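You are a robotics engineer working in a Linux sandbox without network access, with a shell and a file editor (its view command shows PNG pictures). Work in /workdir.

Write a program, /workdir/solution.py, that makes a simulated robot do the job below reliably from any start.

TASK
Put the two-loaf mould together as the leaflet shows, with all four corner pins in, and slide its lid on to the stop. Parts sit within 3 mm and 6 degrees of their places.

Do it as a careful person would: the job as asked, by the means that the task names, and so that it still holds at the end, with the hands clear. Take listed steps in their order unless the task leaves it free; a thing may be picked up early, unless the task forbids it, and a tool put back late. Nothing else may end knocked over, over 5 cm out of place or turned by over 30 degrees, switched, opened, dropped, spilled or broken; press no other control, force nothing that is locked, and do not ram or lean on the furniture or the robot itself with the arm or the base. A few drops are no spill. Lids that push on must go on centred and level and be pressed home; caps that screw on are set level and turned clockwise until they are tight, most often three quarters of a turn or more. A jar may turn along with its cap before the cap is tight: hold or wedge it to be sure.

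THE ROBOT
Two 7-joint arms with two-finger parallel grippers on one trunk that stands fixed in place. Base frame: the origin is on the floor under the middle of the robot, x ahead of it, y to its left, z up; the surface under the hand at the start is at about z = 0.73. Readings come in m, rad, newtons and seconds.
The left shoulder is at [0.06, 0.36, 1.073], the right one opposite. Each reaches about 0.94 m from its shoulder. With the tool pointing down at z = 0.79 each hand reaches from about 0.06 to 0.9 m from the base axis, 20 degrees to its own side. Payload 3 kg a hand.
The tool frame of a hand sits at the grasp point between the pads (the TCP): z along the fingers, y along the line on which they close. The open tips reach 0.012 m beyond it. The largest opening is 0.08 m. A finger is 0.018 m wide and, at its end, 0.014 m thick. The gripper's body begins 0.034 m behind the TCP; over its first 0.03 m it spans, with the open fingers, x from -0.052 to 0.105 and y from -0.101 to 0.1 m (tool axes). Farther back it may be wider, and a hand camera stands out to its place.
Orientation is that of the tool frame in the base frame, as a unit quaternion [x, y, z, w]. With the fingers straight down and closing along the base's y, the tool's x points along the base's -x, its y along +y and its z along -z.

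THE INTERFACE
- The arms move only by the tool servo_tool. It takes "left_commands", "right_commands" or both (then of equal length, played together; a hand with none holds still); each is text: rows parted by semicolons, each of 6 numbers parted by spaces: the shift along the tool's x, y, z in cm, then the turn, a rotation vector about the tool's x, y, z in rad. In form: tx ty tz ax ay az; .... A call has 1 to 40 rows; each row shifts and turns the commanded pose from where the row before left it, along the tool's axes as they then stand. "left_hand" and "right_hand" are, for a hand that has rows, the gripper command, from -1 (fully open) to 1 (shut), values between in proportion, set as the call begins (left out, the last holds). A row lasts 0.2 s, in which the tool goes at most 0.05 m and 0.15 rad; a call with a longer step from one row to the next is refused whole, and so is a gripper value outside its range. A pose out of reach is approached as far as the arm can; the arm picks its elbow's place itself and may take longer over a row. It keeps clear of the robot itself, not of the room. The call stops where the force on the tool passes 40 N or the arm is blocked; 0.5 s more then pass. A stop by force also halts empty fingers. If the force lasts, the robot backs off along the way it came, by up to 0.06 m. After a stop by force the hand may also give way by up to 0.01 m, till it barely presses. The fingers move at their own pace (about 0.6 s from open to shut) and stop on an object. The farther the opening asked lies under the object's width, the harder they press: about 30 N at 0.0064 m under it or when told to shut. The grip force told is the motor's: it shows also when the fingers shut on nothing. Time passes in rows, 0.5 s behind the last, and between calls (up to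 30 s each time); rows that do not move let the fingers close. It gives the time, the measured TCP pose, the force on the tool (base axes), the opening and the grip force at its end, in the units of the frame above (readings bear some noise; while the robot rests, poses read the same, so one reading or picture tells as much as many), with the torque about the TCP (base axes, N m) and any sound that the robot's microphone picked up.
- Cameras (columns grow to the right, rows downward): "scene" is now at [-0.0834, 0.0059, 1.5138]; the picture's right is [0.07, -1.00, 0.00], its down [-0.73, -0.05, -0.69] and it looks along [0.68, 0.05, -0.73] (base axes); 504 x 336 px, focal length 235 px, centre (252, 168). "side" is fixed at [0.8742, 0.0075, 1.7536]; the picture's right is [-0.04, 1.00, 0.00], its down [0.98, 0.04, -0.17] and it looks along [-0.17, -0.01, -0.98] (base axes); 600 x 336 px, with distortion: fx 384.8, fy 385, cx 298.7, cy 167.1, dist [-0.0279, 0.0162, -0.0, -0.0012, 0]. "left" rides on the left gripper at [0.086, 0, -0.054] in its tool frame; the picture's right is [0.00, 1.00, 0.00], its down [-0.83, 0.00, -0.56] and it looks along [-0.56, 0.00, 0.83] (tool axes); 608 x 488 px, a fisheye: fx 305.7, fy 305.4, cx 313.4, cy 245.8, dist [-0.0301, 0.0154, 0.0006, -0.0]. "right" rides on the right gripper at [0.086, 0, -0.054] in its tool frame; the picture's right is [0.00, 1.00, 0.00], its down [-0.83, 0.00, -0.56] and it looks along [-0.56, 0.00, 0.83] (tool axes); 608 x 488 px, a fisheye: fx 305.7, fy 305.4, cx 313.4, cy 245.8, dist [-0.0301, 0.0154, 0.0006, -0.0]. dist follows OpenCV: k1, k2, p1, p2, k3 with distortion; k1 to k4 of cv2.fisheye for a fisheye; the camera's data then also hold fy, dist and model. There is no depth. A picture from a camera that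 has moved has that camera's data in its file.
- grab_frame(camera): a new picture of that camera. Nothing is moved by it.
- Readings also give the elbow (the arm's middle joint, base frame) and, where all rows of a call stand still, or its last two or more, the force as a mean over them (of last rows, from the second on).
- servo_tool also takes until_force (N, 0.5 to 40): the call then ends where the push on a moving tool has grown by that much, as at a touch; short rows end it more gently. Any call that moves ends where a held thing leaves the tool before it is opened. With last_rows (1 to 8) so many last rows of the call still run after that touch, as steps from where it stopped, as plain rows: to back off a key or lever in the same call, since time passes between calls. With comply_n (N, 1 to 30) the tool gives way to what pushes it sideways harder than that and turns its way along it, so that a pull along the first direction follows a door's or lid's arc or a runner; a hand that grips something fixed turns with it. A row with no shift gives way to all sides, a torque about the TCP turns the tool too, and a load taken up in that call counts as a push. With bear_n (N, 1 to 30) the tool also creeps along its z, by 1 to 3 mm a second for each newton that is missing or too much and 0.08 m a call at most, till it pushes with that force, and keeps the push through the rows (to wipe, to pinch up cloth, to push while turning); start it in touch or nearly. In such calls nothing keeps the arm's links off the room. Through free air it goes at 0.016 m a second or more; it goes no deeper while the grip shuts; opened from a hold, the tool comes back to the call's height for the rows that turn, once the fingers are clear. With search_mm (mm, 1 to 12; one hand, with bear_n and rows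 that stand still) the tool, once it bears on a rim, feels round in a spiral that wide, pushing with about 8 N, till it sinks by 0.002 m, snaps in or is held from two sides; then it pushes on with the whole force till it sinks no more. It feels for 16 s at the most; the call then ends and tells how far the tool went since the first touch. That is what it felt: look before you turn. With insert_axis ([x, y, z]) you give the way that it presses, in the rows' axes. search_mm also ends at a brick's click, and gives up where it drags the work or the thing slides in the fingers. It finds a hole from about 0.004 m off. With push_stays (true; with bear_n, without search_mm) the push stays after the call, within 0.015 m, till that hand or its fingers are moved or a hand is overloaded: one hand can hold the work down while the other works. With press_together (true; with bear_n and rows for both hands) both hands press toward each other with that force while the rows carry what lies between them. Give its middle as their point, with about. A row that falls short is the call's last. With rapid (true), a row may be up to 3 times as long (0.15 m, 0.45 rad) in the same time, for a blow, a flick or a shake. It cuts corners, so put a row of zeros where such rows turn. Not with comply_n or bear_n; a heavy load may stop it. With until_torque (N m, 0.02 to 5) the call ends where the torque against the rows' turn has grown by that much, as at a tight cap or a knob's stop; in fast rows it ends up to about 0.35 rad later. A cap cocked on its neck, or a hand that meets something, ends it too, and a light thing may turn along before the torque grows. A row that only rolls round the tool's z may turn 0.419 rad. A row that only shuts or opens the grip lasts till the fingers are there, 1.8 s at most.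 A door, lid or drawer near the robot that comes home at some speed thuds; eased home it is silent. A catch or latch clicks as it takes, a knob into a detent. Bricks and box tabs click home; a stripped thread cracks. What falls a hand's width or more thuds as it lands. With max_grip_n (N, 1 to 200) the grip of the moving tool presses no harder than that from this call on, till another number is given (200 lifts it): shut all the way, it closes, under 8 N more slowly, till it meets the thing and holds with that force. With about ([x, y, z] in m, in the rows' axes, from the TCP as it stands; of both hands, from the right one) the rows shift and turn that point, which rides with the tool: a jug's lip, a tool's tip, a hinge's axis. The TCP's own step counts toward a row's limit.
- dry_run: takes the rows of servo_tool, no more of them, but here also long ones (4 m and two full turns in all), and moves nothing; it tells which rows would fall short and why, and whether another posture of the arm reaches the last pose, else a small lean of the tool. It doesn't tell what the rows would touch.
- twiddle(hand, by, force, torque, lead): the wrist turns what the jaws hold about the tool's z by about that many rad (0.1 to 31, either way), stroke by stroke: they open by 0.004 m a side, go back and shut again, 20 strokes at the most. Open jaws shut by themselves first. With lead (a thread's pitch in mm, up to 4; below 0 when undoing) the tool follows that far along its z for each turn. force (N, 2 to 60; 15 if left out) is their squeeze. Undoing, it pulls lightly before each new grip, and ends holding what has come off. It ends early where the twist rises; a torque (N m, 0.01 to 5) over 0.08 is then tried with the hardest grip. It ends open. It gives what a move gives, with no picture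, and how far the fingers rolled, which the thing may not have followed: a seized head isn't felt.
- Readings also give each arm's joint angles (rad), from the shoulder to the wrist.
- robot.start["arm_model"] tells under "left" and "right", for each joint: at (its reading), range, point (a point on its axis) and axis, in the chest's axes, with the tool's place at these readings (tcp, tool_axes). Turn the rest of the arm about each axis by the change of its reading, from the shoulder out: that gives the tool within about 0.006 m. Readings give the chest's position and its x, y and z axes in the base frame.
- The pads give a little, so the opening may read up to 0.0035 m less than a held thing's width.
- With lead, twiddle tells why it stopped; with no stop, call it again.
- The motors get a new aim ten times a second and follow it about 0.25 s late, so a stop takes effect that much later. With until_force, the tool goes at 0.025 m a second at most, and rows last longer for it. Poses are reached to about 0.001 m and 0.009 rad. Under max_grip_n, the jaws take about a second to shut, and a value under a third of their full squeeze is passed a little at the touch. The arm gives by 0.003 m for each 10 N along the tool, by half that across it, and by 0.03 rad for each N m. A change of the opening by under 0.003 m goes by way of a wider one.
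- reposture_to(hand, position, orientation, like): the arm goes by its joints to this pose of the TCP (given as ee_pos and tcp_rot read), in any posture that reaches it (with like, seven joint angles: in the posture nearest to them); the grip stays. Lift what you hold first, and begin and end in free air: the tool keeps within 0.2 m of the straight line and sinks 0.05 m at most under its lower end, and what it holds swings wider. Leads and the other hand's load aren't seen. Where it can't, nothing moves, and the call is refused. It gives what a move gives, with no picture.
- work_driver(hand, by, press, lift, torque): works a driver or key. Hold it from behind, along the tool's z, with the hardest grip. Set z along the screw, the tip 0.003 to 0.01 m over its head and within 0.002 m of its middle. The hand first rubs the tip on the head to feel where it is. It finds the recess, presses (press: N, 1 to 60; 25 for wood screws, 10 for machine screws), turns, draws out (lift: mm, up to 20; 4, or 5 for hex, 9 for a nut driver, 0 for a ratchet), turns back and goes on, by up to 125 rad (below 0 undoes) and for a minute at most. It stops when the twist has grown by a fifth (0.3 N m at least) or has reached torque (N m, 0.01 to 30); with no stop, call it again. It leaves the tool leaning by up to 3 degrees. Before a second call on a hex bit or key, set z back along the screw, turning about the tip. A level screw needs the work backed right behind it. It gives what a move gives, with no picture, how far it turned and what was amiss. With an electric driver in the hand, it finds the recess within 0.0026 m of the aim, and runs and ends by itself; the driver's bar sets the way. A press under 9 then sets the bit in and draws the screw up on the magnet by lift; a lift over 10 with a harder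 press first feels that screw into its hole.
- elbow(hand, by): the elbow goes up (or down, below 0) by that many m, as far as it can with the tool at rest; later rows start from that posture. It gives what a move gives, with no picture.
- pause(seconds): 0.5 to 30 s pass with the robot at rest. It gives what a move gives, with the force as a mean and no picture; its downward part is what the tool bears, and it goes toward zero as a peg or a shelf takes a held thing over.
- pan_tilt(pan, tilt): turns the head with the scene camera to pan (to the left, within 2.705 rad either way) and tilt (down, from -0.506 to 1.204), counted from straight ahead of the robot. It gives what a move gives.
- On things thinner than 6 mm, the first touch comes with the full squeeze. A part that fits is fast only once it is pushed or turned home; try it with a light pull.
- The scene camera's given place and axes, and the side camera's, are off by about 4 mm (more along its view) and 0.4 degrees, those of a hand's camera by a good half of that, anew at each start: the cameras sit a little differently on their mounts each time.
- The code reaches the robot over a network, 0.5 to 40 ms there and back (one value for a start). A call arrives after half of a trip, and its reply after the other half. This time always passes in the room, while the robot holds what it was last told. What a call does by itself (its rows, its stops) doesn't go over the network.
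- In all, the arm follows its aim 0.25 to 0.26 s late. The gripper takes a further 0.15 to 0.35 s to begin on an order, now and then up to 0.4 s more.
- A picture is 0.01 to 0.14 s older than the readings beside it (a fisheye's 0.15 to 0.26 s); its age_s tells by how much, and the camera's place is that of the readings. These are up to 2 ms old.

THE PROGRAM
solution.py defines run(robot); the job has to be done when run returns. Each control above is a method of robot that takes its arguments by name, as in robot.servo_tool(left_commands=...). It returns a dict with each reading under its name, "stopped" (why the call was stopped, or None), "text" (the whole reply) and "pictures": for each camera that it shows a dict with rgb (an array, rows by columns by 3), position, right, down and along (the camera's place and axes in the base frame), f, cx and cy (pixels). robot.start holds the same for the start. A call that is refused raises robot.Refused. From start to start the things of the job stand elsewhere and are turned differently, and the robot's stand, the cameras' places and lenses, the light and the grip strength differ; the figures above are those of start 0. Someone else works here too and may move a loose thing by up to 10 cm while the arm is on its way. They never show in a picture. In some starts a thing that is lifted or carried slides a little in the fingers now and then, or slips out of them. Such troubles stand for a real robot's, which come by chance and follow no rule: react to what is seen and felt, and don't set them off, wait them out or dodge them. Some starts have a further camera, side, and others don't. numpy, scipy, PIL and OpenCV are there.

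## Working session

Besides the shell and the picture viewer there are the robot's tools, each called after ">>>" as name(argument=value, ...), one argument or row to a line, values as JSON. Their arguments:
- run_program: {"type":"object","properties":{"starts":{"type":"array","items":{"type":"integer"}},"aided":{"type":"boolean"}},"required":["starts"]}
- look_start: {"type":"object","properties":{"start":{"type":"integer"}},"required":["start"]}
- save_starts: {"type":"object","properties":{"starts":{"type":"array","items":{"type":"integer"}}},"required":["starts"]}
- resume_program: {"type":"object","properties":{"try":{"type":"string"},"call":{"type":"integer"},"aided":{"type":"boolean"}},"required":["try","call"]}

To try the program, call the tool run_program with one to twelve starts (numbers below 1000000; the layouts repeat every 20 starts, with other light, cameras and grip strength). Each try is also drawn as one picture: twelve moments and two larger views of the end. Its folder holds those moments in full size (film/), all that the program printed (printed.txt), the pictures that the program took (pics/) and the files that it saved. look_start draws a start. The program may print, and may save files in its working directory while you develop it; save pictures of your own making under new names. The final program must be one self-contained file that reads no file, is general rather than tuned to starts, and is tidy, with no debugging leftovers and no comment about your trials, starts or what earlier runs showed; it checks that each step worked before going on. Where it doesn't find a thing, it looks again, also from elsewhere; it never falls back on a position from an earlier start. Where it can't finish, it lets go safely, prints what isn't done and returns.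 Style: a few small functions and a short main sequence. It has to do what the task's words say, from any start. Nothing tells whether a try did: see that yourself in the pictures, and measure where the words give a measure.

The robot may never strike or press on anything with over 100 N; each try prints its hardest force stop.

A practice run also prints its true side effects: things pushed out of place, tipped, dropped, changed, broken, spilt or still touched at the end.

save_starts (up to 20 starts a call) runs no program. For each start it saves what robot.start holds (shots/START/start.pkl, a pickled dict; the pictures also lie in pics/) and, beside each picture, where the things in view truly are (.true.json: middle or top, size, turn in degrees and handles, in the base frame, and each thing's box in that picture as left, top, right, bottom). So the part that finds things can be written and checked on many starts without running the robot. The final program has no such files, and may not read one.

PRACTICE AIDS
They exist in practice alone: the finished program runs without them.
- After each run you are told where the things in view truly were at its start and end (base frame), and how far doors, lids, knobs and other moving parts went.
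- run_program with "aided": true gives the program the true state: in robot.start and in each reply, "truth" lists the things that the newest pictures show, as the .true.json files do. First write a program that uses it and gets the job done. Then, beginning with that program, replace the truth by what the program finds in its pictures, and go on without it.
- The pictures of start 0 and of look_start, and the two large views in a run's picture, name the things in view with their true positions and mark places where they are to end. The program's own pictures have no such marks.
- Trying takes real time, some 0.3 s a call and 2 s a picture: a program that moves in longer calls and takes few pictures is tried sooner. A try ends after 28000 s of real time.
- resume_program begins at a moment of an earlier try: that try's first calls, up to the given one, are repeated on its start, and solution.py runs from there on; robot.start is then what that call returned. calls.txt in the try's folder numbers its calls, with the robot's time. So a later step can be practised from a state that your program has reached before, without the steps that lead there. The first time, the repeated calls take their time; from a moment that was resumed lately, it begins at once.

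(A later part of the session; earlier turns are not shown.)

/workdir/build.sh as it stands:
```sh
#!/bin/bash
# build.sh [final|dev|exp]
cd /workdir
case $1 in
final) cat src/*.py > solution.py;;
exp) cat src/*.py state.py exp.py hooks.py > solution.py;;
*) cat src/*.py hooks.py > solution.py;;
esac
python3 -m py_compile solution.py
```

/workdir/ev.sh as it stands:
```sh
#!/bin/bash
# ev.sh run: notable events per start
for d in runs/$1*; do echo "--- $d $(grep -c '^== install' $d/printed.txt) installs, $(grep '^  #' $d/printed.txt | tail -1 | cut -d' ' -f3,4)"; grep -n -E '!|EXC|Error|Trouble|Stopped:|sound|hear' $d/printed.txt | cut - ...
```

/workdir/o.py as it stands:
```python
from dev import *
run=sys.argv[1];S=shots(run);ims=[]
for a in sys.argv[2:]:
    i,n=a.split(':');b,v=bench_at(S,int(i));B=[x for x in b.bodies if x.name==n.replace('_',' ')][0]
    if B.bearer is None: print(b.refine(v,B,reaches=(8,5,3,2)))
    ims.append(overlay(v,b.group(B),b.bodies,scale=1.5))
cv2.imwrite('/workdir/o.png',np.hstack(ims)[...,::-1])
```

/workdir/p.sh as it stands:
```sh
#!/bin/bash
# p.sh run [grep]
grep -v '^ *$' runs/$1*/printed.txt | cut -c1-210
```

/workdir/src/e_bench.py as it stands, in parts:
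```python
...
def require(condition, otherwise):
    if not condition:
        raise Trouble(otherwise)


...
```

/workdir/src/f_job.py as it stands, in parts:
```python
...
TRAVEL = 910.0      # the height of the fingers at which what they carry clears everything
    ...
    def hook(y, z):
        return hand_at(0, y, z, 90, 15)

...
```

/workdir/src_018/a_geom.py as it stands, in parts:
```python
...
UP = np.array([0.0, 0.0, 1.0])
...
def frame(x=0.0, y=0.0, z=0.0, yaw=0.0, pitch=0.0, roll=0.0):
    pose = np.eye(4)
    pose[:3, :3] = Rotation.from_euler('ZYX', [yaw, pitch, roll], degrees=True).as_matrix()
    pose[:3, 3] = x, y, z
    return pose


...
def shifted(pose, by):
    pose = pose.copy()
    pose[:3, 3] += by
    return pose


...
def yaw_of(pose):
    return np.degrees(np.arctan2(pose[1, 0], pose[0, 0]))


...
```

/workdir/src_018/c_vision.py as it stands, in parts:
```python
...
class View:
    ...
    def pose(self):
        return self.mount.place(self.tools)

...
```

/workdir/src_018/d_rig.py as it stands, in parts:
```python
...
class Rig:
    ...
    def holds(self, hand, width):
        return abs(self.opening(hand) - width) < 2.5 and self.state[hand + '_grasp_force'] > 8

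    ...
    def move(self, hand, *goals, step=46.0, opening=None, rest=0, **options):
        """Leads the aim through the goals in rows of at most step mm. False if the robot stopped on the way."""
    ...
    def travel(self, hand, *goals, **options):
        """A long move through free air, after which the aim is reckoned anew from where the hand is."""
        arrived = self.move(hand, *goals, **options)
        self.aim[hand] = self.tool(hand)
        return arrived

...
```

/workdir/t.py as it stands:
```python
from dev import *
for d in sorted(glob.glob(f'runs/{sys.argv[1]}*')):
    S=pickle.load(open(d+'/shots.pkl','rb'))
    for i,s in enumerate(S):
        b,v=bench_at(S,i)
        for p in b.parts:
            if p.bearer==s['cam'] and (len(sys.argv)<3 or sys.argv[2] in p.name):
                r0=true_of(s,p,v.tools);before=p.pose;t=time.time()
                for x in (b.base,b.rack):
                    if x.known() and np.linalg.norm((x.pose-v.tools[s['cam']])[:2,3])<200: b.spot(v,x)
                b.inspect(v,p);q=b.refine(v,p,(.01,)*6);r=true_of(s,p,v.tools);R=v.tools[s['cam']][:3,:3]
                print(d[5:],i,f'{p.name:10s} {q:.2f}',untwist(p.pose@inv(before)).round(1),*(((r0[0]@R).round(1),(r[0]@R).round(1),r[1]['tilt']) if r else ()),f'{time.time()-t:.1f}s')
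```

```bash
cd /workdir; ./p.sh 019_start33 | sed -n '225,306p' | grep -v 'refine base' | cut -c1-170 | awk '!/refine right end/ || $4>0.55'; python3 t.py 019_start33 'right end'; python3 o.py 019_start33 15:right_end
```

```text
    refine right end 0.60 [ 1.7  -0.08 -2.7   0.1  -0.   -0.26] -> 
    refine right end 0.56 [ 1.08 -0.15 -2.13  0.07 -0.02 -0.15] -> 
    refine right end 0.59 [ 0.14 -0.17 -1.31  0.05 -0.01 -0.05] -> 
    refine right end 0.58 [ 1.31 -0.21 -1.25  0.05  1.23 -0.15] -> 
    refine right end 0.59 [-0.62 -0.18 -1.53  0.03  1.1  -0.06] -> 
  !SLID right end [-0.89  0.09 -3.06 -0.02  0.   -0.27]
  #128 t221/398 l [613.5 -130.6 875.0 -164.4 15.8 0.1] e[0.9 -0.0 3.4|0.2 -0.1 -0.0] F[-1.7 0.5 -1.3] T[-0.01 0.01 0.05] w3.9 g34 
  #129 t222/400 l [613.4 -131.3 872.0 -164.4 16.2 0.1] e[0.8 -0.7 0.4|0.2 0.4 0.0] F[0.3 0.6 -2.4] T[0.00 -0.01 0.00] w3.9 g34 
  #130 t223/402 l [613.4 -131.4 872.0 -164.4 16.2 0.1] e[0.8 -0.8 0.4|0.2 0.4 0.0] F[-1.5 0.5 -1.6] T[-0.01 0.00 -0.02] w3.9 g34 
  #131 t224/406 l [612.1 -130.9 872.1 -164.4 16.0 0.1] e[-0.5 -0.3 0.5|0.2 0.1 -0.0] F[-0.6 -0.4 0.3] T[-0.03 -0.13 -0.01] w3.9 g34 
  #132 t228/419 l [610.1 -140.9 825.7 -179.5 15.6 0.1] e[-1.9 -0.1 15.1|0.1 -0.2 -0.0] F[-0.4 -0.2 0.2] T[-0.02 0.09 0.03] w3.9 g34 stopped in row 17 (left hand): touch
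   lead [-2.12 -0.05 28.03]
  !TROUBLE the right end caught on its way down
== recover right end
  #133 t229/424 l [609.2 -141.4 875.6 -179.5 15.6 0.1] e[-0.9 -0.5 -0.1|0.0 0.0 0.0] F[-0.6 -0.4 -1.8] T[0.04 0.08 -0.02] w3.9 g34 
  #134 t231/428 l [613.2 -129.8 892.1 -164.7 15.7 0.3] e[0.6 0.8 -0.5|-0.0 -0.1 0.2] F[-0.5 0.5 -1.3] T[0.00 0.03 0.02] w3.9 g34 
  shot 17 left #136
      TRUE short mould end [ 638. -136.  854.] yaw 15.0 tilt 7
    refine right end 0.73 [ 0.89  0.24 -5.03 -0.    0.01  0.12] -> 
    refine right end 0.75 [ 0.08  0.27 -4.71  0.01  0.01  0.14] -> 
    refine right end 0.80 [-0.75  0.27 -1.96  0.01  0.01  0.14] -> 
    refine right end 0.60 [ 0.33  0.16  0.61 -0.05 -0.    0.18] -> 
  !SLID right end [  1.24  -0.23 -16.68  -0.04  -0.01   0.13]
  #137 t234/436 l [613.4 -130.8 888.1 -164.7 15.7 0.3] e[1.6 1.8 0.1|0.1 -0.1 0.2] F[0.6 0.0 -1.4] T[0.01 0.05 -0.01] w3.9 g34 
  #138 t234/437 l [611.7 -132.0 888.4 -164.7 15.7 0.3] e[-0.1 0.6 0.4|0.1 -0.1 0.2] F[0.2 0.1 -0.6] T[0.02 0.03 0.01] w3.9 g34 
  #139 t238/448 l [610.6 -143.1 827.5 -179.6 15.5 -0.2] e[-0.5 -1.2 0.5|0.2 -0.4 -0.3] F[-4.0 0.5 0.3] T[0.04 0.21 0.01] w3.9 g34 
   lead [-0.89 -0.75 13.38]
  #140 t239/450 l [610.6 -143.1 827.4 -179.6 15.5 -0.2] e[-0.5 -1.2 0.4|0.2 -0.4 -0.3] F[-3.5 1.0 -0.3] T[0.03 0.21 -0.01] w3.9 g34 
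  #141 t240/452 l [610.3 -142.6 827.1 -179.7 15.9 0.2] e[-0.8 -0.7 0.1|-0.0 -0.0 0.0] F[-1.8 -1.4 -2.3] T[-0.03 0.19 -0.04] w3.9 g34 
  #142 t240/455 l [610.8 -142.4 827.5 -179.7 15.6 0.2] e[-0.3 -0.5 0.5|-0.0 -0.2 0.0] F[-3.5 -0.4 -2.0] T[-0.01 0.29 -0.02] w3.9 g34 
  #143 t242/460 l [609.7 -142.9 820.4 -179.6 16.6 0.2] e[-1.4 -1.0 9.4|0.1 0.7 0.1] F[-8.2 1.4 14.2] T[0.15 -0.05 0.13] w3.9 g34 
   lead [-0.56 -0.99  6.67]
  #144 t246/470 l [611.3 -142.1 820.5 -179.7 16.4 0.2] e[0.2 -0.2 2.8|-0.0 0.6 0.0] F[-2.7 -0.6 4.6] T[-0.02 -0.06 0.02] w3.9 g34 
   lead [ 0.91 -0.22  6.73]
  #145 t247/474 l [610.7 -142.4 819.7 -179.6 16.8 0.3] e[-0.4 -0.5 8.7|0.1 0.9 0.2] F[-5.5 0.3 14.0] T[0.12 -0.15 0.04] w3.9 g34 
   lead [ 0.73 -0.63  6.07]
  #146 t251/484 l [613.6 -142.2 819.7 -179.5 16.6 0.3] e[2.5 -0.3 2.6|0.2 0.7 0.2] F[1.1 -1.4 4.3] T[-0.06 -0.16 0.03] w3.9 g34 
   lead [ 3.34 -0.42  5.97]
  #147 t252/488 l [613.4 -141.9 819.6 -179.6 16.7 0.4] e[2.3 0.0 8.6|0.1 0.8 0.3] F[-2.1 -0.1 11.7] T[-0.01 -0.09 0.05] w3.9 g34 
   lead [ 3.3  -0.28  5.93]
  #148 t254/494 l [613.5 -141.8 819.6 -179.5 16.5 0.4] e[2.4 0.1 8.6|0.2 0.7 0.3] F[0.0 -0.1 -0.3] T[0.01 0.00 0.04] w19.6 g0 
  #149 t256/496 l [611.1 -141.7 873.1 -179.6 16.1 0.4] e[0.0 0.2 2.1|0.1 0.2 0.3] F[0.1 -0.5 -0.3] T[0.01 0.00 0.00] w19.6 g0 
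  shot 18 left #151
      TRUE black mould base [636. -42. 738.] yaw -88.0 tilt 0
      TRUE long mould side [678. -41. 776.] yaw 92.0 tilt 5
      TRUE short mould end [633.  70. 777.] yaw -179.0 tilt 0
      TRUE long mould side [594. -43. 776.] yaw -88.0 tilt 6
      TRUE short mould end [ 637. -155.  783.] yaw 0.0 tilt 9
    refine right end 0.59 [ 2.67 -0.1  -0.39 -0.03  0.11 -0.89] -> 
   sight right end !PROUD
  !TROUBLE the right end does not sit in its place
== recover right end
  #152 t260/502 l [611.2 -141.7 872.9 -179.6 16.1 0.4] e[0.1 0.0 -0.2|0.0 0.0 0.0] F[0.4 -0.8 0.9] T[-0.05 0.04 -0.02] w19.6 g0 
019_start33 16 right end  0.58 [-0.9  0.1 -3.1 -0.   0.  -0.3] [  5.1  -0.  -21.7] [  5.9  -0.2 -18.6] 0 1.0s
019_start33 17 right end  0.80 [  1.2  -0.2 -16.7  -0.   -0.    0.1] [  0.4  -0.7 -16.2] [-0.8 -0.4  0.5] 7 0.5s
```

```bash
cd /workdir; cat > sub.py <<'E'
def sub(f,a,b):
    f={'a':'src/a_geom.py','b':'src/b_shapes.py','c':'src/c_vision.py','d':'src/d_rig.py','e':'src/e_bench.py','f':'src/f_job.py'}.get(f,f)
    s=open(f).read();assert s.count(a)==1,(f,a,s.count(a));open(f,'w').write(s.replace(a,b))
E
python3 - <<'E'
from sub import sub
sub('e',"[frame(0, 0, -z) @ part.pose for z in np.arange(-3, overlap, 3)]","[part.pose @ frame(0, 0, -z) for z in np.arange(-3, overlap, 3)]")
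sub('f','''    bend, end = (frame(*base.pose[:3, 3] + share * way, yaw_of(goal) - turn)
                 for share, turn in ((0.5, 0.28 * way[1]), (1, 0)))
    rig.move('right', bend @ hook(-43, z - 6), end @ hook(-43, z - 6), step=12)
''','''    end = frame(*base.pose[:3, 3] + way, yaw_of(goal))
    rig.move('right', end @ hook(-43, z - 6), step=12)
''')
sub('f','''    require(rig.move(hand, shifted(rig.aim[hand], 45 * UP), step=11) and rig.holds(hand, part.width),
''','''    require(rig.move(hand, aloft(rig.aim[hand]), step=11) and rig.holds(hand, part.width),
''')
sub('f','''def hop(rig, hand, goal, **options):''','''def aloft(pose):
    return shifted(pose, max(TRAVEL - pose[2, 3], 0) * UP)


def hop(rig, hand, goal, **options):''')
sub('f','''    above = [shifted(pose, max(TRAVEL - pose[2, 3], 0) * UP) for pose in (here, goal)]
    arrived = near or rig.travel(hand, *above, **options)
''','''    arrived = near or rig.travel(hand, aloft(here), aloft(goal), **options)
''')
E
./build.sh dev; python3 t.py 019_start33 'right end'; (python3 t.py 019_start4 end; python3 t.py 019_start37 div;  python3 t.py 018_start27 end; python3 t.py 017_start29 end; python3 t.py 018_start32 end ) | cut -c1-150
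```

```text
019_start33 16 right end  0.86 [  5.   -0.1 -21.3  -0.    0.   -0.2] [  5.1  -0.  -21.7] [ 0.1  0.1 -0.3] 0 0.9s
019_start33 17 right end  0.75 [  2.9  -0.  -21.3   0.1   0.    0.3] [  0.4  -0.7 -16.2] [-2.4 -0.6  5.1] 7 0.8s
019_start40 13 left end   0.90 [ 0.2  0.2  0.2 -0.1  0.  -0.1] [-0.1 -0.1  1. ] [-0.3 -0.3  0.8] 0 0.9s
019_start40 16 right end  0.96 [ 0.2  0.1  0.2 -0.1  0.  -0.2] [-0.6  0.   0.8] [-0.9 -0.1  0.7] 0 0.9s
019_start41 13 left end   0.83 [ 0.2 -0.   0.  -0.   0.   0. ] [-0.5 -0.2 -0.3] [-0.7 -0.2 -0.3] 0 0.7s
019_start41 16 right end  0.95 [-0.  -0.   0.4 -0.1  0.   0. ] [-0.4 -0.5  0.5] [-0.4 -0.4  0.1] 0 0.8s
019_start42 13 left end   0.93 [ -0.1   0.  -20.   -0.1  -0.    0.1] [ -0.4  -0.1 -20.2] [-0.3 -0.1 -0.1] 0 0.6s
019_start42 16 right end  0.95 [ 0.2  0.1  0.  -0.1  0.1  0. ] [ 0.3 -0.1  0.7] [ 0.1 -0.1  0.7] 0 1.0s
019_start37 35 divider    0.86 [ -0.2   0.1 -25.    0.   -0.   -0.1] [ -0.2   0.5 -26.9] [-0.   0.5 -1.9] 5 1.6s
018_start27 13 left end   0.88 [-0.3  0.1 -0.2 -0.1  0.   0. ] [-1.   0.1  0.7] [-0.7  0.1  0.9] 0 1.0s
018_start27 16 right end  0.90 [ -1.2   0.1 -28.    0.    0.   -0. ] [ -2.2  -0.2 -27. ] [-1.  -0.2  0.9] 1 0.8s
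017_start29 12 left end   0.90 [  0.1  -0.1 -27.4  -0.1   0.    0.1] [ -0.2   0.4 -27.5] [-0.3  0.5 -0. ] 0 0.5s
017_start29 15 right end  0.95 [ 0.   0.1  0.1 -0.   0.  -0. ] [-0.7  0.5  0.3] [-0.8  0.5  0.3] 0 0.6s
018_start32 13 left end   0.92 [ 0.3  0.1  0.1  0.   0.  -0. ] [-0.  -0.1  0.8] [-0.3 -0.2  0.7] 0 0.6s
018_start32 16 right end  0.74 [ 1.4  0.3 -4.3  0.1  0.   0.1] [-0.3 -0.1  0.5] [-1.7 -0.4  4.8] 0 0.5s
```

```bash
cd /workdir; python3 - <<'E'
from sub import sub
sub('f',"frame(0, 0, height - 4), step=2, until_force=10","frame(0, 0, height - 8), step=2, until_force=10")
E
./build.sh dev
cat > res.py <<'E'
# res.py RUN: last logged line per start
import glob,sys
for d in sorted(glob.glob(f'runs/{sys.argv[1]}*')):
    t=open(d+'/printed.txt').read()
    print(d[5:],[l[:100] for l in t.split('\n') if l.startswith(('Stopped','EXC'))])
E
ls runs/019_start36
```

```text
calls.txt
film
film.png
pics
printed.txt
shots.pkl
solution.py
```

>>> run_program(
  starts=[36,43,44,45,46,47,48,49,50,51,52,53],
  aided=true,
)

```text
start 36: the program ran to its end; ended at 521 s after 290 calls; force stops 0; side effects: none; picture: runs/020_start36/film.png
truly, at the start (base frame, m): black mould base middle [0.81, -0.072, 0.738], turned -95.0 degrees; black sliding lid middle [0.657, -0.099, 0.747], turned -89.0 degrees; long mould side middle [0.782, 0.205, 0.776], turned -5.0 degrees; short mould end middle [0.683, 0.143, 0.775], turned -5.0 degrees; long mould side middle [0.786, 0.249, 0.776], turned -5.0 degrees; short mould end middle [0.87, 0.127, 0.775], turned -5.0 degrees; copper divider middle [0.777, 0.143, 0.769], turned -5.0 degrees; brass corner pin middle [0.756, -0.264, 0.771], turned -92.0 degrees; brass corner pin middle [0.801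, -0.266, 0.771], turned -92.0 degrees; brass corner pin middle [0.846, -0.267, 0.771], turned -92.0 degrees; brass corner pin middle [0.891, -0.268, 0.771], turned -92.0 degrees; red press bar middle [0.75, 0.338, 0.76], turned 0.0 degrees; grey clamp plate middle [0.75, 0.406, 0.76], turned 0.0 degrees; slotted holder middle [0.781, 0.188, 0.745], turned -5.0 degrees; white nozzle middle [0.657, 0.48, 0.75], turned -90.0 degrees; ribbed drying board middle [0.75, 0.44, 0.742], turned -90.0 degrees
truly, at the end (base frame, m): black mould base middle [0.632, -0.052, 0.738], turned -90.0 degrees; black sliding lid middle [0.63, -0.051, 0.825], turned -90.0 degrees; long mould side middle [0.671, -0.051, 0.776], turned 90.0 degrees; short mould end middle [0.632, 0.062, 0.775], turned -180.0 degrees; long mould side middle [0.593, -0.051, 0.776], turned -90.0 degrees; short mould end middle [0.632, -0.165, 0.775], turned 0.0 degrees; copper divider middle [0.632, -0.052, 0.78], turned 0.0 degrees; brass corner pin middle [0.666, 0.066, 0.77], turned 0.0 degrees; brass corner pin middle [0.598, 0.066, 0.77], turned 0.0 degrees; brass corner pin middle [0.666, -0.169, 0.77], turned 0.0 degrees; brass corner pin middle [0.598, -0.169, 0.77], turned -1.0 degrees; white nozzle middle [0.657, 0.48, 0.75], turned -90.0 degrees; white nozzle middle [0.657, 0.535, 0.75], turned -90.0 degrees; grey clamp plate middle [0.75, 0.406, 0.76], turned 0.0 degrees; red press bar middle [0.75, 0.338, 0.76], turned 0.0 degrees; ribbed drying board middle [0.75, 0.44, 0.742], turned -90.0 degrees

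start 43: the program ran to its end; ended at 493 s after 270 calls; force stops 0; side effects: none; picture: runs/020_start43/film.png
truly, at the start (base frame, m): black mould base middle [0.804, -0.099, 0.738], turned -92.0 degrees; black sliding lid middle [0.655, -0.069, 0.747], turned -94.0 degrees; long mould side middle [0.817, 0.228, 0.776], turned 5.0 degrees; short mould end middle [0.729, 0.15, 0.775], turned 5.0 degrees; long mould side middle [0.813, 0.272, 0.776], turned 5.0 degrees; short mould end middle [0.916, 0.167, 0.775], turned 5.0 degrees; copper divider middle [0.822, 0.167, 0.769], turned 5.0 degrees; brass corner pin middle [0.659, -0.301, 0.771], turned -86.0 degrees; brass corner pin middle [0.704, -0.298, 0.771], turned -86.0 degrees; brass corner pin middle [0.749, -0.295, 0.771], turned -86.0 degrees; brass corner pin middle [0.794, -0.291, 0.771], turned -86.0 degrees; pin holder middle [0.726, -0.296, 0.752], turned 4.0 degrees; white nozzle middle [0.657, 0.535, 0.75], turned -90.0 degrees; white nozzle middle [0.657, 0.48, 0.75], turned -90.0 degrees
truly, at the end (base frame, m): black mould base middle [0.632, -0.035, 0.738], turned -90.0 degrees; black sliding lid middle [0.631, -0.034, 0.825], turned -90.0 degrees; long mould side middle [0.671, -0.035, 0.776], turned 90.0 degrees; short mould end middle [0.632, 0.079, 0.775], turned -180.0 degrees; long mould side middle [0.593, -0.035, 0.776], turned -90.0 degrees; short mould end middle [0.631, -0.148, 0.775], turned 0.0 degrees; copper divider middle [0.632, -0.035, 0.78], turned 0.0 degrees; brass corner pin middle [0.666, 0.082, 0.77], turned 0.0 degrees; brass corner pin middle [0.598, 0.083, 0.77], turned 0.0 degrees; brass corner pin middle [0.665, -0.152, 0.77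], turned 0.0 degrees; brass corner pin middle [0.597, -0.152, 0.77], turned 0.0 degrees; white nozzle middle [0.657, 0.48, 0.75], turned -90.0 degrees; white nozzle middle [0.657, 0.535, 0.75], turned -90.0 degrees; grey clamp plate middle [0.75, 0.406, 0.76], turned 0.0 degrees; red press bar middle [0.75, 0.338, 0.76], turned 0.0 degrees; pin holder middle [0.726, -0.297, 0.752], turned 4.0 degrees

start 44: the program ran to its end; ended at 507 s after 278 calls; force stops 0; side effects: none; picture: runs/020_start44/film.png
truly, at the start (base frame, m): black mould base middle [0.811, -0.11, 0.738], turned -88.0 degrees; black sliding lid middle [0.638, -0.082, 0.747], turned -97.0 degrees; long mould side middle [0.766, 0.205, 0.776], turned -6.0 degrees; short mould end middle [0.665, 0.144, 0.775], turned -6.0 degrees; long mould side middle [0.77, 0.248, 0.776], turned -6.0 degrees; short mould end middle [0.852, 0.126, 0.775], turned -6.0 degrees; copper divider middle [0.76, 0.143, 0.769], turned -6.0 degrees; brass corner pin middle [0.763, -0.296, 0.771], turned -87.0 degrees; brass corner pin middle [0.808, -0.294, 0.771], turned -87.0 degrees; brass corner pin middle [0.853, -0.291, 0.771], turned -87.0 degrees; brass corner pin middle [0.898, -0.289, 0.771], turned -87.0 degrees; slotted holder middle [0.764, 0.188, 0.745], turned -6.0 degrees; red press bar middle [0.75, 0.338, 0.76], turned 0.0 degrees; grey clamp plate middle [0.75, 0.406, 0.76], turned 0.0 degrees
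truly, at the end (base frame, m): black mould base middle [0.633, -0.057, 0.738], turned -90.0 degrees; black sliding lid middle [0.634, -0.056, 0.825], turned -90.0 degrees; long mould side middle [0.672, -0.056, 0.776], turned 90.0 degrees; short mould end middle [0.633, 0.057, 0.775], turned 180.0 degrees; long mould side middle [0.594, -0.056, 0.776], turned -90.0 degrees; short mould end middle [0.633, -0.17, 0.775], turned 0.0 degrees; copper divider middle [0.633, -0.057, 0.78], turned 0.0 degrees; brass corner pin middle [0.667, 0.061, 0.77], turned -1.0 degrees; brass corner pin middle [0.599, 0.061, 0.77], turned 0.0 degrees; brass corner pin middle [0.667, -0.174, 0.77], turned 1.0 degrees; brass corner pin middle [0.599, -0.174, 0.77], turned 0.0 degrees; white nozzle middle [0.657, 0.48, 0.75], turned -90.0 degrees; white nozzle middle [0.657, 0.535, 0.75], turned -90.0 degrees; grey clamp plate middle [0.75, 0.406, 0.76], turned 0.0 degrees; red press bar middle [0.75, 0.338, 0.76], turned 0.0 degrees; ribbed drying board middle [0.75, 0.44, 0.742], turned -90.0 degrees

start 45: the program ran to its end; ended at 500 s after 274 calls; force stops 0; side effects: none; picture: runs/020_start45/film.png
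truly, at the start (base frame, m): black mould base middle [0.843, -0.077, 0.738], turned -96.0 degrees; black sliding lid middle [0.669, -0.1, 0.747], turned -75.0 degrees; long mould side middle [0.741, 0.209, 0.776], turned -12.0 degrees; short mould end middle [0.635, 0.161, 0.775], turned -12.0 degrees; long mould side middle [0.751, 0.252, 0.776], turned -12.0 degrees; short mould end middle [0.818, 0.121, 0.775], turned -12.0 degrees; copper divider middle [0.728, 0.149, 0.769], turned -12.0 degrees; brass corner pin middle [0.611, -0.304, 0.771], turned -89.0 degrees; brass corner pin middle [0.656, -0.303, 0.771], turned -89.0 degrees; brass corner pin middle [0.701, -0.302, 0.771], turned -89.0 degrees; brass corner pin middle [0.746, -0.301, 0.771], turned -89.0 degrees; pin holder middle [0.679, -0.303, 0.752], turned 1.0 degrees; slotted holder middle [0.738, 0.193, 0.745], turned -12.0 degrees; red press bar middle [0.75, 0.338, 0.76], turned 0.0 degrees; grey clamp plate middle [0.75, 0.406, 0.76], turned 0.0 degrees; white nozzle middle [0.657, 0.48, 0.75], turned -90.0 degrees
truly, at the end (base frame, m): black mould base middle [0.633, -0.064, 0.738], turned -90.0 degrees; black sliding lid middle [0.635, -0.065, 0.825], turned -90.0 degrees; long mould side middle [0.672, -0.063, 0.776], turned 90.0 degrees; short mould end middle [0.633, 0.05, 0.775], turned 180.0 degrees; long mould side middle [0.594, -0.063, 0.776], turned -90.0 degrees; short mould end middle [0.633, -0.177, 0.775], turned 0.0 degrees; copper divider middle [0.633, -0.064, 0.78], turned 0.0 degrees; brass corner pin middle [0.667, 0.054, 0.77], turned 0.0 degrees; brass corner pin middle [0.599, 0.054, 0.77], turned 0.0 degrees; brass corner pin middle [0.667, -0.181, 0.77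], turned -1.0 degrees; brass corner pin middle [0.599, -0.181, 0.77], turned -1.0 degrees; white nozzle middle [0.657, 0.48, 0.75], turned -90.0 degrees; pin holder middle [0.678, -0.302, 0.752], turned 1.0 degrees; white nozzle middle [0.657, 0.535, 0.75], turned -90.0 degrees; grey clamp plate middle [0.75, 0.406, 0.76], turned 0.0 degrees; red press bar middle [0.75, 0.338, 0.76], turned 0.0 degrees

start 46: the program ran to its end; ended at 471 s after 264 calls; force stops 0; side effects: none; picture: runs/020_start46/film.png
truly, at the start (base frame, m): black mould base middle [0.8, -0.091, 0.738], turned -91.0 degrees; black sliding lid middle [0.642, -0.104, 0.747], turned -92.0 degrees; long mould side middle [0.812, 0.232, 0.776], turned 4.0 degrees; short mould end middle [0.723, 0.155, 0.775], turned 4.0 degrees; long mould side middle [0.809, 0.276, 0.776], turned 4.0 degrees; short mould end middle [0.911, 0.169, 0.775], turned 4.0 degrees; copper divider middle [0.817, 0.17, 0.769], turned 4.0 degrees; brass corner pin middle [0.63, -0.309, 0.771], turned -84.0 degrees; brass corner pin middle [0.675, -0.304, 0.771], turned -84.0 degrees; brass corner pin middle [0.72, -0.3, 0.771], turned -84.0 degrees; brass corner pin middle [0.764, -0.295, 0.771], turned -84.0 degrees; pin holder middle [0.697, -0.302, 0.752], turned 6.0 degrees; red press bar middle [0.75, 0.338, 0.76], turned 0.0 degrees; white nozzle middle [0.657, 0.48, 0.75], turned -90.0 degrees; grey clamp plate middle [0.75, 0.406, 0.76], turned 0.0 degrees; ribbed drying board middle [0.75, 0.44, 0.742], turned -90.0 degrees
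truly, at the end (base frame, m): black mould base middle [0.633, -0.033, 0.738], turned -90.0 degrees; black sliding lid middle [0.633, -0.034, 0.825], turned -90.0 degrees; long mould side middle [0.672, -0.033, 0.776], turned 90.0 degrees; short mould end middle [0.633, 0.081, 0.775], turned -180.0 degrees; long mould side middle [0.594, -0.033, 0.776], turned -90.0 degrees; short mould end middle [0.633, -0.147, 0.775], turned 0.0 degrees; copper divider middle [0.633, -0.033, 0.78], turned 0.0 degrees; brass corner pin middle [0.667, 0.085, 0.77], turned -1.0 degrees; brass corner pin middle [0.599, 0.085, 0.77], turned 0.0 degrees; brass corner pin middle [0.667, -0.151, 0.77], turned 0.0 degrees; brass corner pin middle [0.599, -0.15, 0.77], turned 0.0 degrees; white nozzle middle [0.657, 0.48, 0.75], turned -90.0 degrees; white nozzle middle [0.657, 0.535, 0.75], turned -90.0 degrees; pin holder middle [0.697, -0.302, 0.752], turned 6.0 degrees; grey clamp plate middle [0.75, 0.406, 0.76], turned 0.0 degrees; red press bar middle [0.75, 0.338, 0.76], turned 0.0 degrees

start 47: the program ran to its end; ended at 489 s after 282 calls; force stops 0; side effects: none; picture: runs/020_start47/film.png
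truly, at the start (base frame, m): black mould base middle [0.855, -0.076, 0.738], turned -105.0 degrees; black sliding lid middle [0.669, -0.114, 0.747], turned -104.0 degrees; long mould side middle [0.739, 0.22, 0.776], turned -3.0 degrees; short mould end middle [0.642, 0.154, 0.775], turned -3.0 degrees; long mould side middle [0.741, 0.264, 0.776], turned -3.0 degrees; short mould end middle [0.829, 0.146, 0.775], turned -3.0 degrees; copper divider middle [0.736, 0.158, 0.769], turned -3.0 degrees; brass corner pin middle [0.61, -0.294, 0.771], turned -87.0 degrees; brass corner pin middle [0.655, -0.291, 0.771], turned -87.0 degrees; brass corner pin middle [0.7, -0.288, 0.771], turned -87.0 degrees; brass corner pin middle [0.745, -0.286, 0.771], turned -87.0 degrees; pin holder middle [0.677, -0.29, 0.752], turned 3.0 degrees; slotted holder middle [0.738, 0.203, 0.745], turned -3.0 degrees; red press bar middle [0.75, 0.338, 0.76], turned 0.0 degrees; grey clamp plate middle [0.75, 0.406, 0.76], turned 0.0 degrees; white nozzle middle [0.657, 0.48, 0.75], turned -90.0 degrees
truly, at the end (base frame, m): black mould base middle [0.632, -0.035, 0.738], turned -90.0 degrees; black sliding lid middle [0.632, -0.034, 0.825], turned -90.0 degrees; long mould side middle [0.671, -0.034, 0.776], turned 90.0 degrees; short mould end middle [0.631, 0.079, 0.775], turned -179.0 degrees; long mould side middle [0.593, -0.034, 0.776], turned -90.0 degrees; short mould end middle [0.633, -0.148, 0.775], turned 0.0 degrees; copper divider middle [0.632, -0.035, 0.78], turned 0.0 degrees; brass corner pin middle [0.665, 0.083, 0.77], turned 1.0 degrees; brass corner pin middle [0.598, 0.083, 0.77], turned 0.0 degrees; brass corner pin middle [0.667, -0.152, 0.77], turned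 0.0 degrees; brass corner pin middle [0.599, -0.152, 0.77], turned 0.0 degrees; white nozzle middle [0.657, 0.48, 0.75], turned -90.0 degrees; white nozzle middle [0.657, 0.535, 0.75], turned -90.0 degrees; pin holder middle [0.677, -0.29, 0.752], turned 3.0 degrees; grey clamp plate middle [0.75, 0.406, 0.76], turned 0.0 degrees; red press bar middle [0.75, 0.338, 0.76], turned 0.0 degrees

start 48: the program ran to its end; ended at 523 s after 292 calls; force stops 0; side effects: none; picture: runs/020_start48/film.png
truly, at the start (base frame, m): black mould base middle [0.846, -0.087, 0.738], turned -83.0 degrees; black sliding lid middle [0.692, -0.009, 0.747], turned -92.0 degrees; long mould side middle [0.714, 0.227, 0.776], turned 3.0 degrees; short mould end middle [0.624, 0.153, 0.775], turned 3.0 degrees; long mould side middle [0.712, 0.271, 0.776], turned 3.0 degrees; short mould end middle [0.812, 0.162, 0.775], turned 3.0 degrees; copper divider middle [0.717, 0.166, 0.769], turned 3.0 degrees; brass corner pin middle [0.601, -0.29, 0.771], turned -69.0 degrees; brass corner pin middle [0.643, -0.274, 0.771], turned -69.0 degrees; brass corner pin middle [0.685, -0.257, 0.771], turned -69.0 degrees; brass corner pin middle [0.727, -0.241, 0.771], turned -69.0 degrees; red press bar middle [0.75, 0.338, 0.76], turned 0.0 degrees; slotted holder middle [0.715, 0.21, 0.745], turned 3.0 degrees; grey clamp plate middle [0.75, 0.406, 0.76], turned 0.0 degrees; white nozzle middle [0.657, 0.48, 0.75], turned -90.0 degrees; ribbed drying board middle [0.75, 0.44, 0.742], turned -90.0 degrees
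truly, at the end (base frame, m): black mould base middle [0.634, -0.039, 0.738], turned -91.0 degrees; black sliding lid middle [0.632, -0.039, 0.825], turned -91.0 degrees; long mould side middle [0.673, -0.039, 0.776], turned 89.0 degrees; short mould end middle [0.635, 0.075, 0.775], turned 179.0 degrees; long mould side middle [0.595, -0.038, 0.776], turned -91.0 degrees; short mould end middle [0.632, -0.152, 0.775], turned -1.0 degrees; copper divider middle [0.633, -0.038, 0.78], turned -1.0 degrees; brass corner pin middle [0.669, 0.079, 0.77], turned 0.0 degrees; brass corner pin middle [0.601, 0.079, 0.77], turned -1.0 degrees; brass corner pin middle [0.666, -0.156, 0.77], turned -1.0 degrees; brass corner pin middle [0.598, -0.155, 0.77], turned -1.0 degrees; white nozzle middle [0.657, 0.48, 0.75], turned -90.0 degrees; white nozzle middle [0.657, 0.535, 0.75], turned -90.0 degrees; pin holder middle [0.664, -0.266, 0.752], turned 21.0 degrees; grey clamp plate middle [0.75, 0.406, 0.76], turned 0.0 degrees; red press bar middle [0.75, 0.338, 0.76], turned 0.0 degrees

start 49: the program ran to its end; ended at 522 s after 304 calls; force stops 1, the hardest at 40 N; side effects: none; picture: runs/020_start49/film.png
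truly, at the start (base frame, m): black mould base middle [0.816, -0.075, 0.738], turned -84.0 degrees; black sliding lid middle [0.63, -0.051, 0.747], turned -93.0 degrees; long mould side middle [0.746, 0.208, 0.776], turned 12.0 degrees; short mould end middle [0.669, 0.121, 0.775], turned 12.0 degrees; long mould side middle [0.738, 0.251, 0.776], turned 12.0 degrees; short mould end middle [0.853, 0.159, 0.775], turned 12.0 degrees; copper divider middle [0.759, 0.148, 0.769], turned 12.0 degrees; brass corner pin middle [0.719, -0.298, 0.771], turned -78.0 degrees; brass corner pin middle [0.763, -0.289, 0.771], turned -78.0 degrees; brass corner pin middle [0.807, -0.28, 0.771], turned -78.0 degrees; brass corner pin middle [0.851, -0.271, 0.771], turned -78.0 degrees; pin holder middle [0.785, -0.285, 0.752], turned 12.0 degrees; slotted holder middle [0.75, 0.192, 0.745], turned 12.0 degrees; red press bar middle [0.75, 0.338, 0.76], turned 0.0 degrees
truly, at the end (base frame, m): black mould base middle [0.632, -0.069, 0.738], turned -90.0 degrees; black sliding lid middle [0.632, -0.068, 0.825], turned -90.0 degrees; long mould side middle [0.67, -0.069, 0.776], turned 90.0 degrees; short mould end middle [0.632, 0.045, 0.775], turned 180.0 degrees; long mould side middle [0.592, -0.069, 0.776], turned -90.0 degrees; short mould end middle [0.631, -0.183, 0.775], turned 0.0 degrees; copper divider middle [0.631, -0.069, 0.78], turned 0.0 degrees; brass corner pin middle [0.666, 0.049, 0.77], turned 5.0 degrees; brass corner pin middle [0.598, 0.049, 0.77], turned 0.0 degrees; brass corner pin middle [0.665, -0.187, 0.77], turned 0.0 degrees; brass corner pin middle [0.598, -0.186, 0.77], turned 0.0 degrees; white nozzle middle [0.657, 0.48, 0.75], turned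 -90.0 degrees; white nozzle middle [0.657, 0.535, 0.75], turned -90.0 degrees; grey clamp plate middle [0.75, 0.406, 0.76], turned 0.0 degrees; red press bar middle [0.75, 0.338, 0.76], turned 0.0 degrees; ribbed drying board middle [0.75, 0.44, 0.742], turned -90.0 degrees

start 50: the program ran to its end; ended at 544 s after 307 calls; force stops 1, the hardest at 40 N; side effects: none; picture: runs/020_start50/film.png
truly, at the start (base frame, m): black mould base middle [0.815, -0.08, 0.738], turned -97.0 degrees; black sliding lid middle [0.647, -0.115, 0.747], turned -94.0 degrees; long mould side middle [0.811, 0.194, 0.776], turned 5.0 degrees; short mould end middle [0.723, 0.116, 0.775], turned 5.0 degrees; long mould side middle [0.808, 0.237, 0.776], turned 5.0 degrees; short mould end middle [0.911, 0.131, 0.775], turned 5.0 degrees; copper divider middle [0.816, 0.132, 0.769], turned 5.0 degrees; brass corner pin middle [0.621, -0.279, 0.771], turned -102.0 degrees; brass corner pin middle [0.665, -0.288, 0.771], turned -102.0 degrees; brass corner pin middle [0.709, -0.297, 0.771], turned -102.0 degrees; brass corner pin middle [0.753, -0.306, 0.771], turned -102.0 degrees; pin holder middle [0.687, -0.292, 0.752], turned -12.0 degrees; red press bar middle [0.75, 0.338, 0.76], turned 0.0 degrees; grey clamp plate middle [0.75, 0.406, 0.76], turned 0.0 degrees; slotted holder middle [0.813, 0.177, 0.745], turned 5.0 degrees; white nozzle middle [0.657, 0.48, 0.75], turned -90.0 degrees
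truly, at the end (base frame, m): black mould base middle [0.63, -0.063, 0.738], turned -90.0 degrees; black sliding lid middle [0.629, -0.065, 0.825], turned -90.0 degrees; long mould side middle [0.669, -0.063, 0.776], turned 90.0 degrees; short mould end middle [0.63, 0.05, 0.775], turned -180.0 degrees; long mould side middle [0.592, -0.063, 0.776], turned -90.0 degrees; short mould end middle [0.63, -0.177, 0.775], turned 0.0 degrees; copper divider middle [0.63, -0.064, 0.78], turned 0.0 degrees; brass corner pin middle [0.664, 0.054, 0.77], turned 0.0 degrees; brass corner pin middle [0.597, 0.054, 0.77], turned 0.0 degrees; brass corner pin middle [0.664, -0.18, 0.77], turned 0.0 degrees; brass corner pin middle [0.596, -0.181, 0.77], turned -1.0 degrees; white nozzle middle [0.657, 0.48, 0.75], turned -90.0 degrees; white nozzle middle [0.657, 0.535, 0.75], turned -90.0 degrees; pin holder middle [0.687, -0.292, 0.752], turned -12.0 degrees; grey clamp plate middle [0.75, 0.406, 0.76], turned 0.0 degrees; red press bar middle [0.75, 0.338, 0.76], turned 0.0 degrees

start 51: the program ran to its end; ended at 491 s after 287 calls; force stops 0; side effects: none; picture: runs/020_start51/film.png
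truly, at the start (base frame, m): black mould base middle [0.84, -0.095, 0.738], turned -74.0 degrees; black sliding lid middle [0.643, -0.118, 0.747], turned -81.0 degrees; long mould side middle [0.747, 0.222, 0.776], turned 1.0 degrees; short mould end middle [0.654, 0.15, 0.775], turned 1.0 degrees; long mould side middle [0.746, 0.266, 0.776], turned 1.0 degrees; short mould end middle [0.842, 0.154, 0.775], turned 1.0 degrees; copper divider middle [0.748, 0.16, 0.769], turned 1.0 degrees; brass corner pin middle [0.627, -0.331, 0.771], turned -89.0 degrees; brass corner pin middle [0.672, -0.33, 0.771], turned -89.0 degrees; brass corner pin middle [0.717, -0.33, 0.771], turned -89.0 degrees; brass corner pin middle [0.762, -0.329, 0.771], turned -89.0 degrees; slotted holder middle [0.747, 0.205, 0.745], turned 1.0 degrees; pin holder middle [0.695, -0.33, 0.752], turned 1.0 degrees; red press bar middle [0.75, 0.338, 0.76], turned 0.0 degrees; grey clamp plate middle [0.75, 0.406, 0.76], turned 0.0 degrees; white nozzle middle [0.657, 0.48, 0.75], turned -90.0 degrees
truly, at the end (base frame, m): black mould base middle [0.631, -0.038, 0.738], turned -90.0 degrees; black sliding lid middle [0.632, -0.037, 0.825], turned -90.0 degrees; long mould side middle [0.67, -0.037, 0.776], turned 90.0 degrees; short mould end middle [0.631, 0.076, 0.775], turned -180.0 degrees; long mould side middle [0.592, -0.037, 0.776], turned -90.0 degrees; short mould end middle [0.631, -0.151, 0.775], turned 0.0 degrees; copper divider middle [0.631, -0.038, 0.78], turned 0.0 degrees; brass corner pin middle [0.665, 0.08, 0.77], turned 0.0 degrees; brass corner pin middle [0.597, 0.08, 0.77], turned 0.0 degrees; brass corner pin middle [0.665, -0.155, 0.77], turned -1.0 degrees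; brass corner pin middle [0.597, -0.155, 0.77], turned -1.0 degrees; white nozzle middle [0.657, 0.48, 0.75], turned -90.0 degrees; pin holder middle [0.695, -0.33, 0.752], turned 1.0 degrees; white nozzle middle [0.657, 0.535, 0.75], turned -90.0 degrees; grey clamp plate middle [0.75, 0.406, 0.76], turned 0.0 degrees; red press bar middle [0.75, 0.338, 0.76], turned 0.0 degrees

start 52: the program ran to its end; ended at 438 s after 253 calls; force stops 0; side effects: none; picture: runs/020_start52/film.png
truly, at the start (base frame, m): black mould base middle [0.811, -0.075, 0.738], turned -94.0 degrees; black sliding lid middle [0.658, -0.075, 0.747], turned -95.0 degrees; long mould side middle [0.81, 0.218, 0.776], turned 6.0 degrees; short mould end middle [0.723, 0.139, 0.775], turned 6.0 degrees; long mould side middle [0.805, 0.262, 0.776], turned 6.0 degrees; short mould end middle [0.91, 0.158, 0.775], turned 6.0 degrees; copper divider middle [0.816, 0.157, 0.769], turned 6.0 degrees; brass corner pin middle [0.756, -0.279, 0.771], turned -100.0 degrees; brass corner pin middle [0.8, -0.286, 0.771], turned -100.0 degrees; brass corner pin middle [0.845, -0.294, 0.771], turned -100.0 degrees; brass corner pin middle [0.889, -0.301, 0.771], turned -100.0 degrees; red press bar middle [0.75, 0.338, 0.76], turned 0.0 degrees; grey clamp plate middle [0.75, 0.406, 0.76], turned 0.0 degrees; slotted holder middle [0.811, 0.202, 0.745], turned 6.0 degrees; white nozzle middle [0.657, 0.48, 0.75], turned -90.0 degrees; ribbed drying board middle [0.75, 0.44, 0.742], turned -90.0 degrees
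truly, at the end (base frame, m): black mould base middle [0.634, -0.044, 0.738], turned -90.0 degrees; black sliding lid middle [0.759, -0.045, 0.747], turned -89.0 degrees; long mould side middle [0.672, -0.044, 0.776], turned 90.0 degrees; short mould end middle [0.634, 0.069, 0.775], turned 180.0 degrees; long mould side middle [0.594, -0.044, 0.776], turned -90.0 degrees; short mould end middle [0.633, -0.157, 0.775], turned 0.0 degrees; copper divider middle [0.816, 0.157, 0.769], turned 6.0 degrees; brass corner pin middle [0.669, 0.073, 0.77], turned 0.0 degrees; brass corner pin middle [0.601, 0.073, 0.77], turned 0.0 degrees; brass corner pin middle [0.712, -0.289, 0.738], turned 145.0 degrees; brass corner pin middle [0.889, -0.302, 0.771], turned -99.0 degrees; white nozzle middle [0.657, 0.48, 0.75], turned -90.0 degrees; white nozzle middle [0.657, 0.535, 0.75], turned -90.0 degrees; grey clamp plate middle [0.75, 0.406, 0.76], turned 0.0 degrees; red press bar middle [0.75, 0.338, 0.76], turned 0.0 degrees; ribbed drying board middle [0.75, 0.44, 0.742], turned -90.0 degrees

start 53: the program ran to its end; ended at 476 s after 268 calls; force stops 0; side effects: none; picture: runs/020_start53/film.png
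truly, at the start (base frame, m): black mould base middle [0.808, -0.075, 0.738], turned -93.0 degrees; black sliding lid middle [0.643, -0.03, 0.747], turned -83.0 degrees; long mould side middle [0.797, 0.216, 0.776], turned 1.0 degrees; short mould end middle [0.704, 0.145, 0.775], turned 1.0 degrees; long mould side middle [0.797, 0.26, 0.776], turned 1.0 degrees; short mould end middle [0.892, 0.148, 0.775], turned 1.0 degrees; copper divider middle [0.798, 0.154, 0.769], turned 1.0 degrees; brass corner pin middle [0.627, -0.292, 0.771], turned -90.0 degrees; brass corner pin middle [0.672, -0.291, 0.771], turned -90.0 degrees; brass corner pin middle [0.717, -0.291, 0.771], turned -90.0 degrees; brass corner pin middle [0.762, -0.291, 0.771], turned -90.0 degrees; red press bar middle [0.75, 0.338, 0.76], turned 0.0 degrees; pin holder middle [0.695, -0.291, 0.752], turned 0.0 degrees; grey clamp plate middle [0.75, 0.406, 0.76], turned 0.0 degrees; slotted holder middle [0.798, 0.199, 0.745], turned 1.0 degrees; white nozzle middle [0.657, 0.48, 0.75], turned -90.0 degrees
truly, at the end (base frame, m): black mould base middle [0.631, -0.038, 0.738], turned -90.0 degrees; black sliding lid middle [0.632, -0.039, 0.825], turned -90.0 degrees; long mould side middle [0.67, -0.038, 0.776], turned 90.0 degrees; short mould end middle [0.631, 0.075, 0.775], turned 180.0 degrees; long mould side middle [0.593, -0.038, 0.776], turned -90.0 degrees; short mould end middle [0.631, -0.152, 0.775], turned 0.0 degrees; copper divider middle [0.631, -0.038, 0.78], turned 0.0 degrees; brass corner pin middle [0.666, 0.079, 0.77], turned 0.0 degrees; brass corner pin middle [0.597, 0.079, 0.77], turned 0.0 degrees; brass corner pin middle [0.665, -0.155, 0.77], turned -1.0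 degrees; brass corner pin middle [0.597, -0.155, 0.77], turned 0.0 degrees; white nozzle middle [0.657, 0.48, 0.75], turned -90.0 degrees; white nozzle middle [0.657, 0.535, 0.75], turned -90.0 degrees; pin holder middle [0.695, -0.291, 0.752], turned 0.0 degrees; grey clamp plate middle [0.75, 0.406, 0.76], turned 0.0 degrees; red press bar middle [0.75, 0.338, 0.76], turned 0.0 degrees
```

```bash
cd /workdir; ./ev.sh 020 8 | cut -c1-150; ./p.sh 020_start52 | grep -v refine | awk '/== install pin 2/{f=1} f' | cut -c1-215 | grep -n -E 'TRUE|!|==|left t|w0\.' | head -24
```

```text
--- runs/020_start36 10 installs, #290 t522/1089
--- runs/020_start43 10 installs, #270 t493/919
--- runs/020_start44 10 installs, #278 t507/901
--- runs/020_start45 10 installs, #274 t500/959
--- runs/020_start46 10 installs, #264 t471/862
--- runs/020_start47 10 installs, #282 t489/926
--- runs/020_start48 10 installs, #292 t523/933
141:  !SLID far side [-1.89 -0.05 -3.7  -0.01 -0.02  0.04]
266:  !TROUBLE the pin 1 did not come along
--- runs/020_start49 10 installs, #304 t522/923
62:  !TROUBLE the base could not be drawn within reach
282:  !TROUBLE the pin 1 did not come along
--- runs/020_start50 10 installs, #307 t544/974
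57:  !TROUBLE the base could not be drawn within reach
--- runs/020_start51 10 installs, #287 t491/905
--- runs/020_start52 7 installs, #253 t438/752
54:  !TROUBLE the lid slipped out
156:  !SLID far side [-3.3  -0.01  0.89  0.01 -0.45  0.16]
177:   sight far side !PROUD
178:  !TROUBLE the far side does not sit in its place
188:   sight far side !PROUD
424:  #234 t405/708 r [666.5 -161.0 908.6 90.5 0.2 -0.5] e[-1.5 -0.4 -1.4|0.6 0.2 -0.5] F[0.0 -1.0 -0.5] T[0.02 -0.02 -0.01] w0.0 g22 stopped in row 1
425:  !TROUBLE the right hand was stopped on its way
440:   sight pin 3 !NO
--- runs/020_start53 10 installs, #268 t476/809
1:== install pin 2
16:      TRUE brass corner pin [602.  72. 830.] yaw 0.0 tilt 0
25:      TRUE brass corner pin [601.  73. 770.] yaw 0.0 tilt 1
27:== install pin 3
37:  #234 t405/708 r [666.5 -161.0 908.6 90.5 0.2 -0.5] e[-1.5 -0.4 -1.4|0.6 0.2 -0.5] F[0.0 -1.0 -0.5] T[0.02 -0.02 -0.01] w0.0 g22 stopped in row 14 (right hand): the held thing left the tool heard: thud
38:  !TROUBLE the right hand was stopped on its way
39:== recover pin 3
44:      TRUE brass corner pin [ 712. -289.  738.] yaw 145.0 tilt 90
45:   sight pin 3 !NO
49:   sight pin 3 !NO
52:   sight pin 3 !NO
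57:  !TROUBLE the pin 3 is lost
59:== withdraw
```

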